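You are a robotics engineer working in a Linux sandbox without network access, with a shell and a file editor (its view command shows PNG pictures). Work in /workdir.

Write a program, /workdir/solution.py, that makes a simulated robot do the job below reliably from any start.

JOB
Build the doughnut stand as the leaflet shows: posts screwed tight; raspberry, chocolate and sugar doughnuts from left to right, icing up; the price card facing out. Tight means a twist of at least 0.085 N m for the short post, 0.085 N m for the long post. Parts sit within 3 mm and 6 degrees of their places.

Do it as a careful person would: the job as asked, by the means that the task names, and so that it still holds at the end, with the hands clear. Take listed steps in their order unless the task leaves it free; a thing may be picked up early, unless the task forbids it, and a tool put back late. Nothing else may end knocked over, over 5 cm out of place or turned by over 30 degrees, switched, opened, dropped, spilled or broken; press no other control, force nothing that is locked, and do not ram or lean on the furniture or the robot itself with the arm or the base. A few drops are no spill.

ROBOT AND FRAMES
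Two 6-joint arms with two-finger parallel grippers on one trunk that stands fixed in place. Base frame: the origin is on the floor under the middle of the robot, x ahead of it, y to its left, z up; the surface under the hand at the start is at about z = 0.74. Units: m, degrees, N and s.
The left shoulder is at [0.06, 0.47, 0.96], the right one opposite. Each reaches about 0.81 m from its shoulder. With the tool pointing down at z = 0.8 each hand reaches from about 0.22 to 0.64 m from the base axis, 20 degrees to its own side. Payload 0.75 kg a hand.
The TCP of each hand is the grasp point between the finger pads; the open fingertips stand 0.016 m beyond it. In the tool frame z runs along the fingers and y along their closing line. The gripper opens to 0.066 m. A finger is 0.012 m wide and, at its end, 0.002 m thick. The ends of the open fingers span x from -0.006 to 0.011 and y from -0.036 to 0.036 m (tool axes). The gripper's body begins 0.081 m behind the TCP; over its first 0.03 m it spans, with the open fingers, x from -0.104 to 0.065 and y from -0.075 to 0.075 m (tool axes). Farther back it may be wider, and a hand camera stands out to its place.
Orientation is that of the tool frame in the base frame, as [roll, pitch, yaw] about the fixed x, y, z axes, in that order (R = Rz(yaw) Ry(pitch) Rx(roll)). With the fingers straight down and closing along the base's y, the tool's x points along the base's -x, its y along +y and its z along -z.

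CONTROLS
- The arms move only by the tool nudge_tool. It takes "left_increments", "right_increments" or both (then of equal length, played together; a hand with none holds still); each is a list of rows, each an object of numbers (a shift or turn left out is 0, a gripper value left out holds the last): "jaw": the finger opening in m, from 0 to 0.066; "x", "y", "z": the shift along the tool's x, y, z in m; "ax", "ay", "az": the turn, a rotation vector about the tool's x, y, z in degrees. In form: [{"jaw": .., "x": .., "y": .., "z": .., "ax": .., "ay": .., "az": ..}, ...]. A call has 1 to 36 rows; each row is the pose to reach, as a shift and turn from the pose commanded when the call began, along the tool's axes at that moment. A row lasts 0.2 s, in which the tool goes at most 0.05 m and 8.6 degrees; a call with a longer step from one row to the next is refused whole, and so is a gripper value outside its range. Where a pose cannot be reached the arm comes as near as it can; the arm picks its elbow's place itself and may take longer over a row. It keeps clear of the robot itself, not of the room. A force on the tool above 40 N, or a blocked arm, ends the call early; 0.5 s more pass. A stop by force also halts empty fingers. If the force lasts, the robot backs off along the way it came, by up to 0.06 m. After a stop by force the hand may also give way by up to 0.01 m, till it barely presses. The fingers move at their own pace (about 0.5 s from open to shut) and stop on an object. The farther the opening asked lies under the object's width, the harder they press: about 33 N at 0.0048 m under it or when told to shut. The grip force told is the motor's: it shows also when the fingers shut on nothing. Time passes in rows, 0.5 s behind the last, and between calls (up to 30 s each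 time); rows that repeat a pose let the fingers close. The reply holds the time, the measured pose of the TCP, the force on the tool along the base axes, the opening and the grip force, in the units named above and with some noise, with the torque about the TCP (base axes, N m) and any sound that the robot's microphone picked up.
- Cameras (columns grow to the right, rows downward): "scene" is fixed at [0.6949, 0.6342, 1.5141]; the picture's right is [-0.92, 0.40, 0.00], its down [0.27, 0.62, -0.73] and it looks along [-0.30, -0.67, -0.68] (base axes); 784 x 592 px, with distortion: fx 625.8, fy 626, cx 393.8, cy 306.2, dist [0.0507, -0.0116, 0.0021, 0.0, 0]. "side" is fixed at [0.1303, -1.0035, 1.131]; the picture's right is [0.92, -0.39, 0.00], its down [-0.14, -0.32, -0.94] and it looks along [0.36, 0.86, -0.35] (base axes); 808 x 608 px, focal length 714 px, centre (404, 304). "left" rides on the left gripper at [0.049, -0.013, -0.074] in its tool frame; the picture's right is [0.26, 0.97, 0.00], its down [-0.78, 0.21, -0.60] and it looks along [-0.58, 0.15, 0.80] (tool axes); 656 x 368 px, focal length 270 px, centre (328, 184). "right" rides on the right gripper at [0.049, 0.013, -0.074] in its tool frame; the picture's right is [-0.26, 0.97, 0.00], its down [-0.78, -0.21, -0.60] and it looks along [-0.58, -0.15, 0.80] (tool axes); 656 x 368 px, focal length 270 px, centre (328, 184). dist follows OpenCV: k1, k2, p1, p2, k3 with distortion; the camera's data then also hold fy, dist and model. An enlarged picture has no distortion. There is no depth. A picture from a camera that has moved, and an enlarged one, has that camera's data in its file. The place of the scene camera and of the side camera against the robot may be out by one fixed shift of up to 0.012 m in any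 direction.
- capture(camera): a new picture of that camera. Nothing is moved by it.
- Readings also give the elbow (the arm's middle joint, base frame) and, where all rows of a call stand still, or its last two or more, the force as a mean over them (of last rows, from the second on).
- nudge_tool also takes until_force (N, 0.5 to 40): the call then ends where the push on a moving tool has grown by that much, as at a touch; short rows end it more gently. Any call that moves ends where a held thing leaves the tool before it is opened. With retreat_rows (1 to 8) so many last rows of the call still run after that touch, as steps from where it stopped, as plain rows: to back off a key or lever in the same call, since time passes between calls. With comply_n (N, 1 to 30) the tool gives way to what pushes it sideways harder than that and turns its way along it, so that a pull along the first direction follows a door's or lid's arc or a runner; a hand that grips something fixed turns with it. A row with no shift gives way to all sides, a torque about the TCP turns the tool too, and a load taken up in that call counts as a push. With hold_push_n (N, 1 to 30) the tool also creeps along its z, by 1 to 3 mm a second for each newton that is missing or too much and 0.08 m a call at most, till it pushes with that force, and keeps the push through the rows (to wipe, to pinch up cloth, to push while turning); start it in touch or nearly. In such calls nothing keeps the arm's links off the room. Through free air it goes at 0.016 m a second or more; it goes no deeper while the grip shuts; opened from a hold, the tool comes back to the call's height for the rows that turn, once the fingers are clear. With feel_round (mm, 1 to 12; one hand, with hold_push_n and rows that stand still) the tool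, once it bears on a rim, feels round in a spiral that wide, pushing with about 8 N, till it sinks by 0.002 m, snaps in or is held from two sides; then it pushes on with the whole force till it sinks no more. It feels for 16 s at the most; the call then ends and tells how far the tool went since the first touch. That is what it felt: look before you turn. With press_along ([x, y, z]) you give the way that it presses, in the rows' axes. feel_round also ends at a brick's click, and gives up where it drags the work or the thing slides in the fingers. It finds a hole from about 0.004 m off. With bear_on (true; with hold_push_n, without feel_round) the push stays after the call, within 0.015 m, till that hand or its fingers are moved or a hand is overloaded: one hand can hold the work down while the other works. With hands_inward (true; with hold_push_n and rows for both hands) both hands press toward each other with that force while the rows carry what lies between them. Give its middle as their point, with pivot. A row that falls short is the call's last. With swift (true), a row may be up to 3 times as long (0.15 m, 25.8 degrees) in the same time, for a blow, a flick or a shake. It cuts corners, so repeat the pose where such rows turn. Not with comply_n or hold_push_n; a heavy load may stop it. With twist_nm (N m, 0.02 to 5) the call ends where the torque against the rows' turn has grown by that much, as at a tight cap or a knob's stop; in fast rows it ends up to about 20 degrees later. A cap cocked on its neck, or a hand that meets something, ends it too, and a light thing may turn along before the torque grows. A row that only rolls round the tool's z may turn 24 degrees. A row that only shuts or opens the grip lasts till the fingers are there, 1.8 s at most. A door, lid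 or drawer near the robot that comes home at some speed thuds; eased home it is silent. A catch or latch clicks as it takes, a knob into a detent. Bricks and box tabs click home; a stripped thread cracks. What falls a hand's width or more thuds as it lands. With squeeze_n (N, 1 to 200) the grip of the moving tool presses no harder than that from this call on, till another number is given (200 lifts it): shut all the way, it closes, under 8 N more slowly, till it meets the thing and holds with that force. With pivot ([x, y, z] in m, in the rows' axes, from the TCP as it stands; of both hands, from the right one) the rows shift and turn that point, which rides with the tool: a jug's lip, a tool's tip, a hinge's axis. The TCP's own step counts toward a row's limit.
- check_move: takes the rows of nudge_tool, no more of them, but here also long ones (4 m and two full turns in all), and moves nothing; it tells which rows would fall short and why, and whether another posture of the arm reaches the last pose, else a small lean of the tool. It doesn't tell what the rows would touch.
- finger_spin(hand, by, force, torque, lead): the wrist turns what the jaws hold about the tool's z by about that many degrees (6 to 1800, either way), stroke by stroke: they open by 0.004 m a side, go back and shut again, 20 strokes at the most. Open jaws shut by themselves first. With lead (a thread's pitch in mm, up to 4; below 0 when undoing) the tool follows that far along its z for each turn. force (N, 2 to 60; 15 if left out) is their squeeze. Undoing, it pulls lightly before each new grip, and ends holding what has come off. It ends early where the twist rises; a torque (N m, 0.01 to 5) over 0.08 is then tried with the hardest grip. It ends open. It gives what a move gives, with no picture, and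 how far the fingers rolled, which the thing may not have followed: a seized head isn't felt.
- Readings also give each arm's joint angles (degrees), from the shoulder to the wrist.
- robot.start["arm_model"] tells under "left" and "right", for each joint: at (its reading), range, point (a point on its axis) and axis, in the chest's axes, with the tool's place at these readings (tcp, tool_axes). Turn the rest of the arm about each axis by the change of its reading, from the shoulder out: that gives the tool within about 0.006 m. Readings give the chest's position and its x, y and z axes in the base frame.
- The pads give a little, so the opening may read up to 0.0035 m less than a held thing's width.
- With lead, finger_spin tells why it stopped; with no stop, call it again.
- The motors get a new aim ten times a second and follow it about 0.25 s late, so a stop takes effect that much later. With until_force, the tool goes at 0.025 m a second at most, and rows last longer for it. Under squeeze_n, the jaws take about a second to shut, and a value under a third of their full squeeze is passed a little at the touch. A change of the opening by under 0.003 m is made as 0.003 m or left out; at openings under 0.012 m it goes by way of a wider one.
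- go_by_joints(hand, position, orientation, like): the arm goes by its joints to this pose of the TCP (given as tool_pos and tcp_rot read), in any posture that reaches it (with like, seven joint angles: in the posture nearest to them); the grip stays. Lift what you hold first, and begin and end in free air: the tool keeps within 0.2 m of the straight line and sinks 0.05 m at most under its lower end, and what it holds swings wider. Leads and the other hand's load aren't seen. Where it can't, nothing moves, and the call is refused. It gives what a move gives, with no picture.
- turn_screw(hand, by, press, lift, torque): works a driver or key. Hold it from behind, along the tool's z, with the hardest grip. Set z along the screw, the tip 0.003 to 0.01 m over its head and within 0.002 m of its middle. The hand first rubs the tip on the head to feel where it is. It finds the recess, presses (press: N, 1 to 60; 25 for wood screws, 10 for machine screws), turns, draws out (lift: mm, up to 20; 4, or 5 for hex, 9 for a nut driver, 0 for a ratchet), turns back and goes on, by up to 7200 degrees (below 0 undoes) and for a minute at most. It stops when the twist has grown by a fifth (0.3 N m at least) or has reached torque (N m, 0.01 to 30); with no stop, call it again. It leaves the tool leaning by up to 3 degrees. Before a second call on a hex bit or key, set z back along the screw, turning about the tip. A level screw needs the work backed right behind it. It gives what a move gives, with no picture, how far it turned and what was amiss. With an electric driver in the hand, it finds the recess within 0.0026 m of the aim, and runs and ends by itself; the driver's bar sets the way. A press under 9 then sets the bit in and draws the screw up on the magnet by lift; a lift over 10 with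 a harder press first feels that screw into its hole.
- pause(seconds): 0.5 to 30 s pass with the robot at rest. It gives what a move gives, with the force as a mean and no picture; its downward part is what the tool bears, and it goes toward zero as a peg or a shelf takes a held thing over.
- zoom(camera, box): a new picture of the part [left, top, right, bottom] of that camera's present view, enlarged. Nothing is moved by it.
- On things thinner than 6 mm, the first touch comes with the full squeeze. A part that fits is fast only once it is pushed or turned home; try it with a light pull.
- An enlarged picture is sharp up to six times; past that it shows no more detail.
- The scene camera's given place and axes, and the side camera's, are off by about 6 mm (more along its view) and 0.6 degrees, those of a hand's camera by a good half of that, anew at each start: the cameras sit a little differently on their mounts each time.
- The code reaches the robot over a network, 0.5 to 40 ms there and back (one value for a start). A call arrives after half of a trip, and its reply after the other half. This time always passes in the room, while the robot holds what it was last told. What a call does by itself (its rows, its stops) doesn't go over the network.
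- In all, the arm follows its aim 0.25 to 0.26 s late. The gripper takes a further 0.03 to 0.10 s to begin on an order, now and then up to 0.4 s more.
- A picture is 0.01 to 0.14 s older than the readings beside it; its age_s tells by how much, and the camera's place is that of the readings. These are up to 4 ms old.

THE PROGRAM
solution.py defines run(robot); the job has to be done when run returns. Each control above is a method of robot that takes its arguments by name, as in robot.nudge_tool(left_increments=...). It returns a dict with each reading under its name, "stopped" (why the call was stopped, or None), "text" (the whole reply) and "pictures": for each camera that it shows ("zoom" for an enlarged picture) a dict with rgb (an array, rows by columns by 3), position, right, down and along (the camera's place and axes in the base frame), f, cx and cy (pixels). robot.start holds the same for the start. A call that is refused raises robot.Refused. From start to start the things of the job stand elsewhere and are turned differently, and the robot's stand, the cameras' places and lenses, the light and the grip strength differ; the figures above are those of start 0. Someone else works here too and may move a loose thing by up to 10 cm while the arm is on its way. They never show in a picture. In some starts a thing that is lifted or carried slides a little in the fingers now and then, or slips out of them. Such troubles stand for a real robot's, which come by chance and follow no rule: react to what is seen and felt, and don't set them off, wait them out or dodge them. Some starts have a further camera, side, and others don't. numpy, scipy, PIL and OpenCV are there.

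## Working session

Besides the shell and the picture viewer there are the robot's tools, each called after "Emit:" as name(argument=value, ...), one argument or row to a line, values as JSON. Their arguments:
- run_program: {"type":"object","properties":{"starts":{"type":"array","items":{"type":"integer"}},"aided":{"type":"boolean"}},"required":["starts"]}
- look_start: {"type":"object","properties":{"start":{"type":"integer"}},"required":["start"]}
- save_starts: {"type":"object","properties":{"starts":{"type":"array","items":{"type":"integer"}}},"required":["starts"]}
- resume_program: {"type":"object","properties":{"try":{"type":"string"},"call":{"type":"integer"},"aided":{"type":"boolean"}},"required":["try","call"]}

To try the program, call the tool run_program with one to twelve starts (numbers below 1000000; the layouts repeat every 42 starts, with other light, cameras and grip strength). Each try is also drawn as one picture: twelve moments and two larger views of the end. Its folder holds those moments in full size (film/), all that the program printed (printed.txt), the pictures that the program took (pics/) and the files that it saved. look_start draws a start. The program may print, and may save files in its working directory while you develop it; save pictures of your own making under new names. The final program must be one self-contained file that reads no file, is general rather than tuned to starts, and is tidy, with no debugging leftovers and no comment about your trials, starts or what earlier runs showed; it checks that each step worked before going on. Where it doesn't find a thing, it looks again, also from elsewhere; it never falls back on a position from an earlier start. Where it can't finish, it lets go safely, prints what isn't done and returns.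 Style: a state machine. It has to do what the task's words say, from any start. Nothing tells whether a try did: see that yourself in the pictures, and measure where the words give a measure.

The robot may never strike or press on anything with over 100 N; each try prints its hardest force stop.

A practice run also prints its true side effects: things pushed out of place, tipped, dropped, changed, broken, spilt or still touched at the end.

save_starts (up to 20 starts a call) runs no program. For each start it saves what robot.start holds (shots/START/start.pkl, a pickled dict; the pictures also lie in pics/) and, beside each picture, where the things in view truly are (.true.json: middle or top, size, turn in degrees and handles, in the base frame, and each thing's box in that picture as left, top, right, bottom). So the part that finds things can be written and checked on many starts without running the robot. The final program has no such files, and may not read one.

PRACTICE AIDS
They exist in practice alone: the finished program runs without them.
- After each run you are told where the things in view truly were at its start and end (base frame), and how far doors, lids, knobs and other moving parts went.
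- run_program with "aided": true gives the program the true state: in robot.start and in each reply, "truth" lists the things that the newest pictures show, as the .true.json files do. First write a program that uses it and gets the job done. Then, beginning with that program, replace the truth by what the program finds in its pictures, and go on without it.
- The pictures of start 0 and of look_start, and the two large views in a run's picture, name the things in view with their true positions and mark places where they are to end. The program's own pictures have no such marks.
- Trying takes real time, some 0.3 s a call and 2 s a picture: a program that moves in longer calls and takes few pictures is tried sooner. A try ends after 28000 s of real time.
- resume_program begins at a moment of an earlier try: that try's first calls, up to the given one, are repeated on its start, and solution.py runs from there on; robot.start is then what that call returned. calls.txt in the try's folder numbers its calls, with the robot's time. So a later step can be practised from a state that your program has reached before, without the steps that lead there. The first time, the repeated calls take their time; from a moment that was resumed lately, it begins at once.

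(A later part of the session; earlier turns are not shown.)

View /workdir/out/a.png

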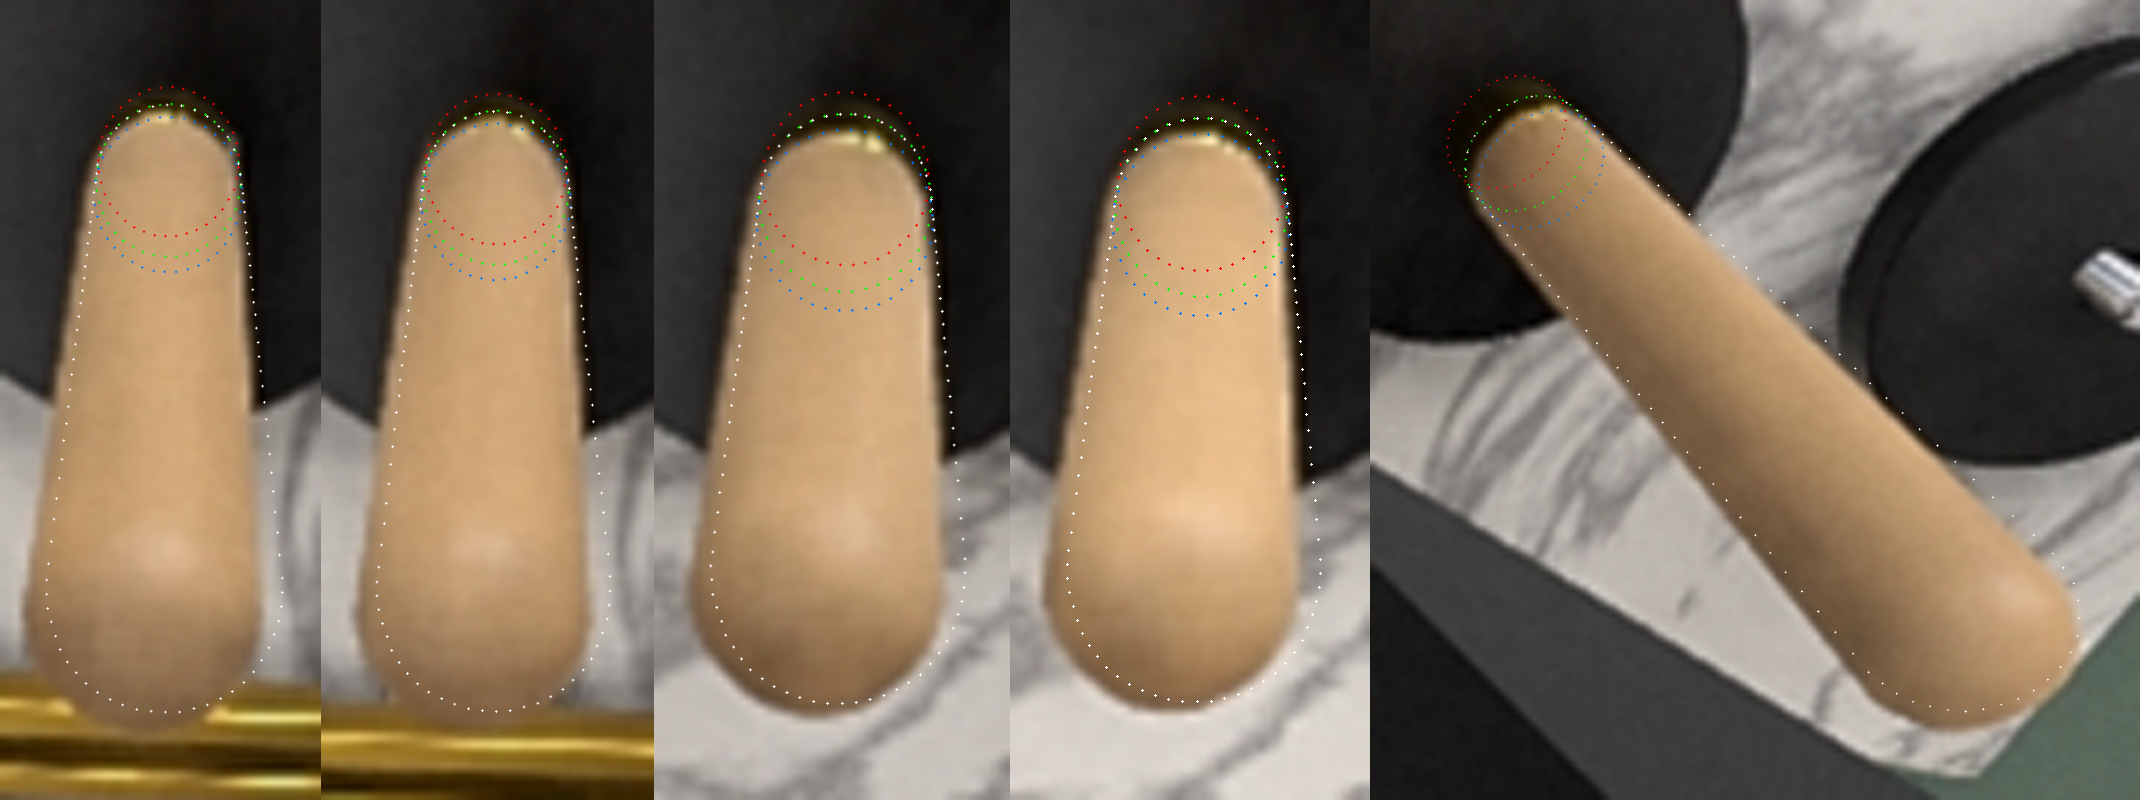

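```bash
cd /workdir && wc -l src/* && cat src/10_head.py src/20_geom.py src/30_arm.py
```

```text
   38 src/10_head.py
   79 src/20_geom.py
  256 src/30_arm.py
   87 src/35_room.py
  174 src/40_view.py
  159 src/45_atlas.py
  126 src/50_stand.py
  100 src/55_calib.py
   92 src/58_things.py
  122 src/60_bench.py
  254 src/65_plan.py
  369 src/70_skills.py
  142 src/80_machine.py
 1998 total
"""Builds the doughnut stand of the leaflet."""
from enum import Enum, auto

import cv2
import numpy as np
from scipy import ndimage
from scipy.optimize import least_squares
from scipy.spatial.transform import Rotation

# ---------------------------------------------------------------- the parts (m)
TABLE = 0.740
TRAY = TABLE + 0.006
SLAB = np.array([0.270, 0.130, 0.025])
MARBLE = TABLE + 0.028
# Places on the stand: origin in the middle of the marble's top, -y towards the customer.
STUDS = np.array([[-0.085, 0.022, 0.0], [0.0, 0.022, 0.0], [0.085, 0.022, 0.0]])
STUD_HEIGHT = 0.017
SLOT = np.array([0.0, -0.048, 0.0])
BRASS = np.array([0.074, 0.012, 0.011])
SLOT_FLOOR = 0.005
DISC_RADIUS, DISC_HEIGHT = 0.029, 0.009
RING_RADIUS, RING_HEIGHT = 0.029, 0.021
POST_RADIUS, FERRULE = 0.007, 0.007
POST_LENGTHS = {"short post": 0.085, "long post": 0.105}
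CARD = np.array([0.060, 0.003, 0.046])
RACK, RACK_HOLES, RACK_FLOOR = np.array([0.180, 0.060, 0.030]), (-0.06, 0.0, 0.06), 0.008
HOLDER, HOLDER_FLOOR = np.array([0.076, 0.052, 0.012]), 0.012
LEAFLET, LEAFLET_LEAN = np.array([0.43, 0.30]), 0.25
# What goes on each stud, from left to right as the customer sees it.
POSTS = ("short post", "long post", "short post")
FLAVOURS, RING_COUNTS = ("raspberry", "chocolate", "sugar"), (3, 4, 3)
UP = np.array([0.0, 0.0, 1.0])


class Setback(Exception):
    """A step did not work out; the state machine looks again and repeats it."""


# ---------------------------------------------------------------- geometry
def rot_y(degrees):
    c, s = np.cos(np.radians(degrees)), np.sin(np.radians(degrees))
    return np.array([[c, 0.0, s], [0.0, 1.0, 0.0], [-s, 0.0, c]])


def rot_z(degrees):
    c, s = np.cos(np.radians(degrees)), np.sin(np.radians(degrees))
    return np.array([[c, -s, 0.0], [s, c, 0.0], [0.0, 0.0, 1.0]])


def pose(position=(0.0, 0.0, 0.0), rotation=None):
    matrix = np.eye(4)
    matrix[:3, 3] = position
    if rotation is not None:
        matrix[:3, :3] = rotation
    return matrix


def inverse(frame):
    return pose(-frame[:3, :3].T @ frame[:3, 3], frame[:3, :3].T)


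def apply(frame, points):
    return np.asarray(points, float) @ frame[:3, :3].T + frame[:3, 3]


def shifted(frame, shift):
    return pose(frame[:3, 3] + shift, frame[:3, :3])


def levelled(frame, height):
    return pose(np.r_[frame[:2, 3], height], rot_z(heading(frame[:3, 0])))


def from_twist(twist):
    """Pose from a shift (m) and a rotation vector (degrees)."""
    return pose(twist[:3], cv2.Rodrigues(np.radians(np.asarray(twist[3:6], float)))[0])


def to_twist(frame):
    return np.r_[frame[:3, 3], Rotation.from_matrix(frame[:3, :3]).as_rotvec(degrees=True)]


def heading(vector):
    return np.degrees(np.arctan2(vector[1], vector[0]))


def wrap(degrees):
    return (degrees + 180.0) % 360.0 - 180.0


def lean(axis):
    """Angle between an axis and the vertical."""
    return np.degrees(np.arccos(min(1.0, abs(axis[2]))))


def flat_distance(a, b):
    return np.linalg.norm(np.asarray(a)[..., :2] - np.asarray(b)[..., :2], axis=-1)


def tool_rotation(azimuth, tilt=0.0):
    """Fingers down, leaning by tilt towards azimuth, closing level and across it."""
    return rot_z(azimuth) @ rot_y(180.0 - tilt)


def lathe(profile, sides=48):
    """Points of a round body from its (radius, height) profile."""
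    turn = np.linspace(0.0, 2 * np.pi, sides, endpoint=False)
    return np.array([[r * np.cos(a), r * np.sin(a), z] for r, z in profile for a in turn])


def block(low, high, step=np.inf):
    """Points on the surface of a box, at most step apart."""
    axes = [np.linspace(a, b, max(2, int(np.ceil((b - a) / step)) + 1)) for a, b in zip(low, high)]
    points = np.stack(np.meshgrid(*axes, indexing="ij"), -1).reshape(-1, 3)
    return points[(np.isclose(points, low) | np.isclose(points, high)).any(1)]


# ---------------------------------------------------------------- the arms
SHOULDERS = {"left": np.array([0.06, 0.47, 0.96]), "right": np.array([0.06, -0.47, 0.96])}
UPPER_ARM = np.array([0.06, 0.0, 0.30])
FOREARM, HAND_LENGTH = 0.30, 0.1998
JOINT_LOW = np.array([-110.0, -60.0, 22.0, -100.0, 6.0, -168.0])
JOINT_HIGH = np.array([110.0, 69.5, 165.0, 100.0, 121.0, 168.0])
WIDE_OPEN = 0.066
HAND_FOCAL, HAND_PICTURE = 270.0, np.array([656, 368])
FINGERTIP = np.array([0.0015, 0.0, 0.016])
# Cross sections of a finger: z, lowest x, highest x, inner and outer y beyond the half opening.
FINGER = np.array([[0.016, -0.004, 0.007, 0.0, 0.002], [-0.025, -0.019, 0.016, 0.0035, 0.020],
                   [-0.045, -0.028, 0.028, 0.005, 0.026], [-0.068, -0.021, 0.020, 0.007, 0.026]])
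HAND_BODY = np.vstack([block((-0.020, -0.075, -0.097), (0.020, 0.075, -0.074), 0.014),
                       block((0.038, -0.025, -0.092), (0.062, 0.025, -0.070), 0.014),
                       block((-0.116, -0.025, -0.135), (-0.060, 0.025, -0.095), 0.018),
                       block((-0.040, -0.030, -0.200), (0.040, 0.030, -0.100), 0.030)])


def finger_section(row, side, opening):
    z, x0, x1, y0, y1 = row
    return [[x, side * (opening / 2 + y), z] for x in (x0, (x0 + x1) / 2, x1) for y in (y0, y1)]


def hand_points(opening):
    """Points all over the hand, in the tool frame."""
    rows = [[np.interp(-z, -FINGER[:, 0], column) for column in FINGER.T]
            for z in np.linspace(FINGER[0, 0], FINGER[-1, 0], 13)]
    return np.vstack([HAND_BODY] + [finger_section(row, side, opening) for row in rows for side in (-1, 1)])


class Arm:
    """One arm, with a model of its joint errors and of its joints' friction.

    Poses are true poses in the base frame; joints are in the terms of the readings.
    """

    def __init__(self, robot, hand):
        self.robot, self.hand = robot, hand
        self.side = 1.0 if hand == "right" else -1.0
        self.shoulder = SHOULDERS[hand]
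        self.errors = np.zeros(15)          # joint offsets, gravity flex, camera mount
        self.lag_trim = np.zeros((6, 2))    # learnt part of the lag, by joint and direction
        self.command = None                 # joints last commanded; None when not known
        self.load = None                    # points of the held thing, in the tool frame
        self.table_tint = None
        self.take_reading(robot.start)
        self.jaw = self.opening
        self.nominal_mount = inverse(self.forward(self.q)) @ picture_pose(robot.start["pictures"][hand])

    # ---- model
    def chain(self, q):
        turned = rot_z(self.side * q[0])
        upper = turned @ rot_y(q[1])
        fore = upper @ rot_y(q[2])
        rolled = fore @ rot_z(self.side * q[3])
        tool = rolled @ rot_y(q[4]) @ rot_z(self.side * q[5])
        elbow = self.shoulder + upper @ UPPER_ARM
        wrist = elbow + fore[:, 2] * FOREARM
        points = np.array([self.shoulder, self.shoulder, elbow, wrist, wrist, wrist])
        axes = np.array([self.side * UP, turned[:, 1], turned[:, 1], self.side * fore[:, 2], rolled[:, 1],
                         self.side * tool[:, 2]])
        return pose(wrist + tool[:, 2] * HAND_LENGTH, tool), points, axes

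    def forward(self, q):
        return self.chain(q)[0]

    def backward(self, tool):
        wrist = tool[:3, 3] - tool[:3, 2] * HAND_LENGTH - self.shoulder
        span, upper = np.linalg.norm(wrist), np.linalg.norm(UPPER_ARM)
        if not 0.1 < span < upper + FOREARM:
            return None
        at_shoulder = np.degrees(np.arccos((upper ** 2 + span ** 2 - FOREARM ** 2) / (2 * upper * span)))
        at_wrist = np.degrees(np.arccos((FOREARM ** 2 + span ** 2 - upper ** 2) / (2 * FOREARM * span)))
        slope = heading((wrist[2], np.hypot(wrist[0], wrist[1])))
        lift = slope - at_shoulder - heading(UPPER_ARM[[2, 0]])
        rest = (rot_z(heading(wrist)) @ rot_y(slope + at_wrist)).T @ tool[:3, :3]
        return np.array([self.side * heading(wrist), lift, slope + at_wrist - lift, self.side * heading(rest[:, 2]),
                         np.degrees(np.arccos(np.clip(rest[2, 2], -1, 1))),
                         self.side * heading((-rest[2, 0], rest[2, 1]))])

    @staticmethod
    def weight_torques(q):
        """Rough torques of the arm's own weight about the shoulder, the elbow and the wrist (N m)."""
        upper = np.linalg.norm(UPPER_ARM) * np.sin(np.radians(q[1] + heading(UPPER_ARM[[2, 0]])))
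        fore = FOREARM * np.sin(np.radians(q[1] + q[2]))
        hand = 0.08 * np.sin(np.radians(q[1] + q[2] + q[4] * np.sign(np.cos(np.radians(q[3])))))
        return 7.85 * np.array([2.5 * upper + 1.5 * fore + hand, 1.5 * fore + hand, hand])

    def joint_errors(self, q, errors):
        total = errors[:6].copy()
        total[[1, 2, 4]] += errors[6:9] * self.weight_torques(q)
        return total

    def tool_at(self, q, errors=None):
        return self.forward(q + self.joint_errors(q, self.errors if errors is None else errors))

    def mount(self, errors=None):
        return self.nominal_mount @ from_twist((self.errors if errors is None else errors)[9:])

    def joints_for(self, tool):
        """The readings at which the tool truly has this pose, or None if it is out of reach."""
        q = self.backward(tool)
        if q is None:
            return None
        q = q - self.joint_errors(q - self.joint_errors(q, self.errors), self.errors)
        return q if np.all(q > JOINT_LOW) and np.all(q < JOINT_HIGH) else None

    @property
    def tool(self):
        return self.tool_at(self.q)

    def bearing(self, place):
        return heading(np.asarray(place)[:2] - self.shoulder[:2])

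    def take_reading(self, reply):
        """Fuses the rounded joint angles with the finer readings of the tool and the elbow."""
        q = np.delete(np.array(reply[self.hand + "_joint angles"], float), 2)
        turn = Rotation.from_euler("xyz", reply[self.hand + "_tcp_rot"], degrees=True).as_matrix()
        tool, points, axes = self.chain(q)
        at_tool = np.radians(np.cross(axes, tool[:3, 3] - points).T)
        at_elbow = np.radians(np.cross(axes, points[2] - points).T) * (np.arange(6) < 2)
        metre = 700.0
        slopes = np.vstack([np.eye(6), axes.T, metre * at_tool, metre * at_elbow])
        misses = np.r_[np.zeros(6), to_twist(pose(rotation=turn @ tool[:3, :3].T))[3:],
                       metre * (reply[self.hand + "_tool_pos"] - tool[:3, 3]),
                       metre * (reply[self.hand + "_elbow"] - points[2])]
        self.q = q + np.linalg.lstsq(slopes, misses, rcond=None)[0]
        self.opening = reply[self.hand + "_opening"]
        self.reply = reply

    # ---- motion
    def lag(self, q, way):
        """How far each joint ends from its command when it moves the given way (-1, 0 or 1)."""
        shoulder, elbow, wrist = self.weight_torques(q)
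        sag = np.array([0.0, 0.165 * shoulder, 0.15 * elbow, 0.0, 0.1 + 0.3 * wrist, 0.0])
        friction = np.array([0.30, 0.108 * abs(shoulder), 0.42, 0.18, 0.22, 0.40])
        trim = np.where(way == 0, self.lag_trim.mean(1), self.lag_trim[np.arange(6), (way > 0).astype(int)])
        return sag - way * friction + trim

    def sync(self):
        """Makes the commanded pose known again, without moving."""
        command = self.q - self.lag(self.q, np.zeros(6))
        command[2] = max(command[2], JOINT_LOW[2] - 6.0)
        tool = self.forward(command)
        self.take_reading(self.robot.go_by_joints(
            hand=self.hand, position=tool[:3, 3].tolist(), like=np.insert(command, 2, 0.0).tolist(),
            orientation=Rotation.from_matrix(tool[:3, :3]).as_euler("xyz", degrees=True).tolist()))
        self.command = command

    def nudge(self, twists, **options):
        rows = [dict(zip(("x", "y", "z", "ax", "ay", "az"), map(float, twist)), jaw=float(self.jaw))
                for twist in twists]
        self.take_reading(self.robot.nudge_tool(**{self.hand + "_increments": rows}, **options))

    def send(self, commands, **options):
        """Plays joint commands, a row each, with rows put in between where a step is too long."""
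        if self.command is None:
            self.sync()
        rows = [self.command]
        for command in commands:
            step = to_twist(inverse(self.forward(rows[-1])) @ self.forward(command))
            parts = int(max(np.linalg.norm(step[:3]) / 0.045, np.linalg.norm(step[3:]) / 8.0)) + 1
            rows += list(np.linspace(rows[-1], command, parts + 1)[1:])
        for first in range(1, len(rows), 36):
            origin = inverse(self.forward(self.command))
            batch = rows[first:first + 36]
            self.nudge([to_twist(origin @ self.forward(row)) for row in batch], **options)
            self.command = batch[-1]
            if self.reply["stopped"]:
                self.command = None
                raise Setback(f"the {self.hand} arm was stopped: {self.reply['stopped']}")

    def follow(self, path, learn=True, rest=0):
        """Leads the joints along a path, commanding each ahead by its friction."""
        if self.command is None:
            self.sync()
        way, anchor, commands = np.zeros(6), self.q.copy(), []
        for q in path:
            moving = np.abs(q - anchor) > (0.04, 0.07, 0.08, 0.1, 0.1, 0.3)
            way = np.where(moving, np.sign(q - anchor), way)
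            anchor = np.where(moving, q, anchor)
            commands.append(q - self.lag(q, way))
        self.send(commands + commands[-1:] * rest)
        miss = self.q - path[-1]
        if learn and np.abs(miss).max() < 2.0:
            for joint in np.flatnonzero(way):
                self.lag_trim[joint, int(way[joint] > 0)] += 0.4 * miss[joint]
            self.lag_trim = np.clip(self.lag_trim, -0.7, 0.7)

    def line_path(self, start, goal, speed):
        """Joints along a straight line of the tool, a row apart; None if a part is out of reach."""
        twist = to_twist(inverse(start) @ goal)
        rows = int(max(np.linalg.norm(twist[:3]) / (0.2 * speed), np.linalg.norm(twist[3:]) / 5.0)) + 1
        path = [self.joints_for(start @ from_twist(twist * (row + 1) / rows)) for row in range(rows)]
        return None if any(q is None for q in path) else path

    def line(self, goal, speed=0.05, **options):
        path = self.line_path(self.tool, goal, speed)
        if path is None:
            raise Setback(f"a pose is out of the {self.hand} arm's reach")
        self.follow(path, **options)

    def glide(self, corners, speed=0.2):
        """Runs through joint corners with a soft start and a soft stop."""
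        corners = np.array([self.q] + list(corners))
        tools = [self.forward(q) for q in corners]
        steps = [to_twist(inverse(a) @ b) for a, b in zip(tools, tools[1:])]
        rows = np.cumsum([0.0] + [max(np.linalg.norm(step[:3]) / (0.2 * speed), np.linalg.norm(step[3:]) / 7.5,
                                      np.abs(turn).max() / 7.5, 1e-3)
                                  for step, turn in zip(steps, np.diff(corners, axis=0))])
        count = int(np.ceil(rows[-1])) + 3
        paces = np.minimum(1.0, np.minimum(np.arange(1, count + 1), np.arange(count, 0, -1)) / 3.0)
        stations = np.cumsum(paces) / paces.sum() * rows[-1]
        self.follow([np.array([np.interp(s, rows, column) for column in corners.T]) for s in stations], rest=1)

    def settle(self, goal, point=FINGERTIP, level=0.0007, height=0.001, tries=8):
        """Corrects the pose until a point of the tool is within the tolerances of its place."""
        for _ in range(tries):
            miss = apply(self.tool, point) - apply(goal, point)
            if np.hypot(miss[0], miss[1]) <= level and abs(miss[2]) <= height:
                return True
            self.line(goal)
        return False

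    def grip(self, opening, squeeze=200, rows=3):
        """Sets the fingers while the arm stands still."""
        self.jaw = opening
        if self.command is None:
            self.nudge(np.zeros((rows, 6)), squeeze_n=squeeze)
        else:
            self.send([self.q - self.lag(self.q, np.zeros(6))] * rows, squeeze_n=squeeze)

    def roll(self, degrees, pace=20.0, **options):
        """Turns the tool about its own axis; tells whether the turn ran to its end."""
        if self.command is None:
            self.sync()
        count = int(abs(degrees) / pace) + 1
        self.nudge([(0, 0, 0, 0, 0, degrees * (row + 1) / count) for row in range(count)], **options)
        self.command = None if self.reply["stopped"] else self.command + np.eye(6)[5] * self.side * degrees
        return not self.reply["stopped"]

    # ---- the hand's camera
    def look(self):
        return View(self.robot.capture(camera=self.hand)["pictures"][self.hand], self)

    def close_up(self, points, margin=0.012):
        """An enlarged picture of the part of the view that holds these points."""
        local = apply(inverse(self.tool @ self.mount()), points)
        pixels = local[:, :2] / local[:, 2:] * HAND_FOCAL + HAND_PICTURE / 2
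        extent = np.ptp(pixels, axis=0) + 2 * margin * HAND_FOCAL / local[:, 2].min()
        size = HAND_PICTURE * np.clip(np.max(extent / HAND_PICTURE), 0.2, 1.0)
        corner = np.clip((pixels.max(0) + pixels.min(0) - size) / 2, 0, HAND_PICTURE - size)
        box = [int(edge) for edge in np.r_[corner, corner + size]]
        return View(self.robot.zoom(camera=self.hand, box=box)["pictures"]["zoom"], self)
```

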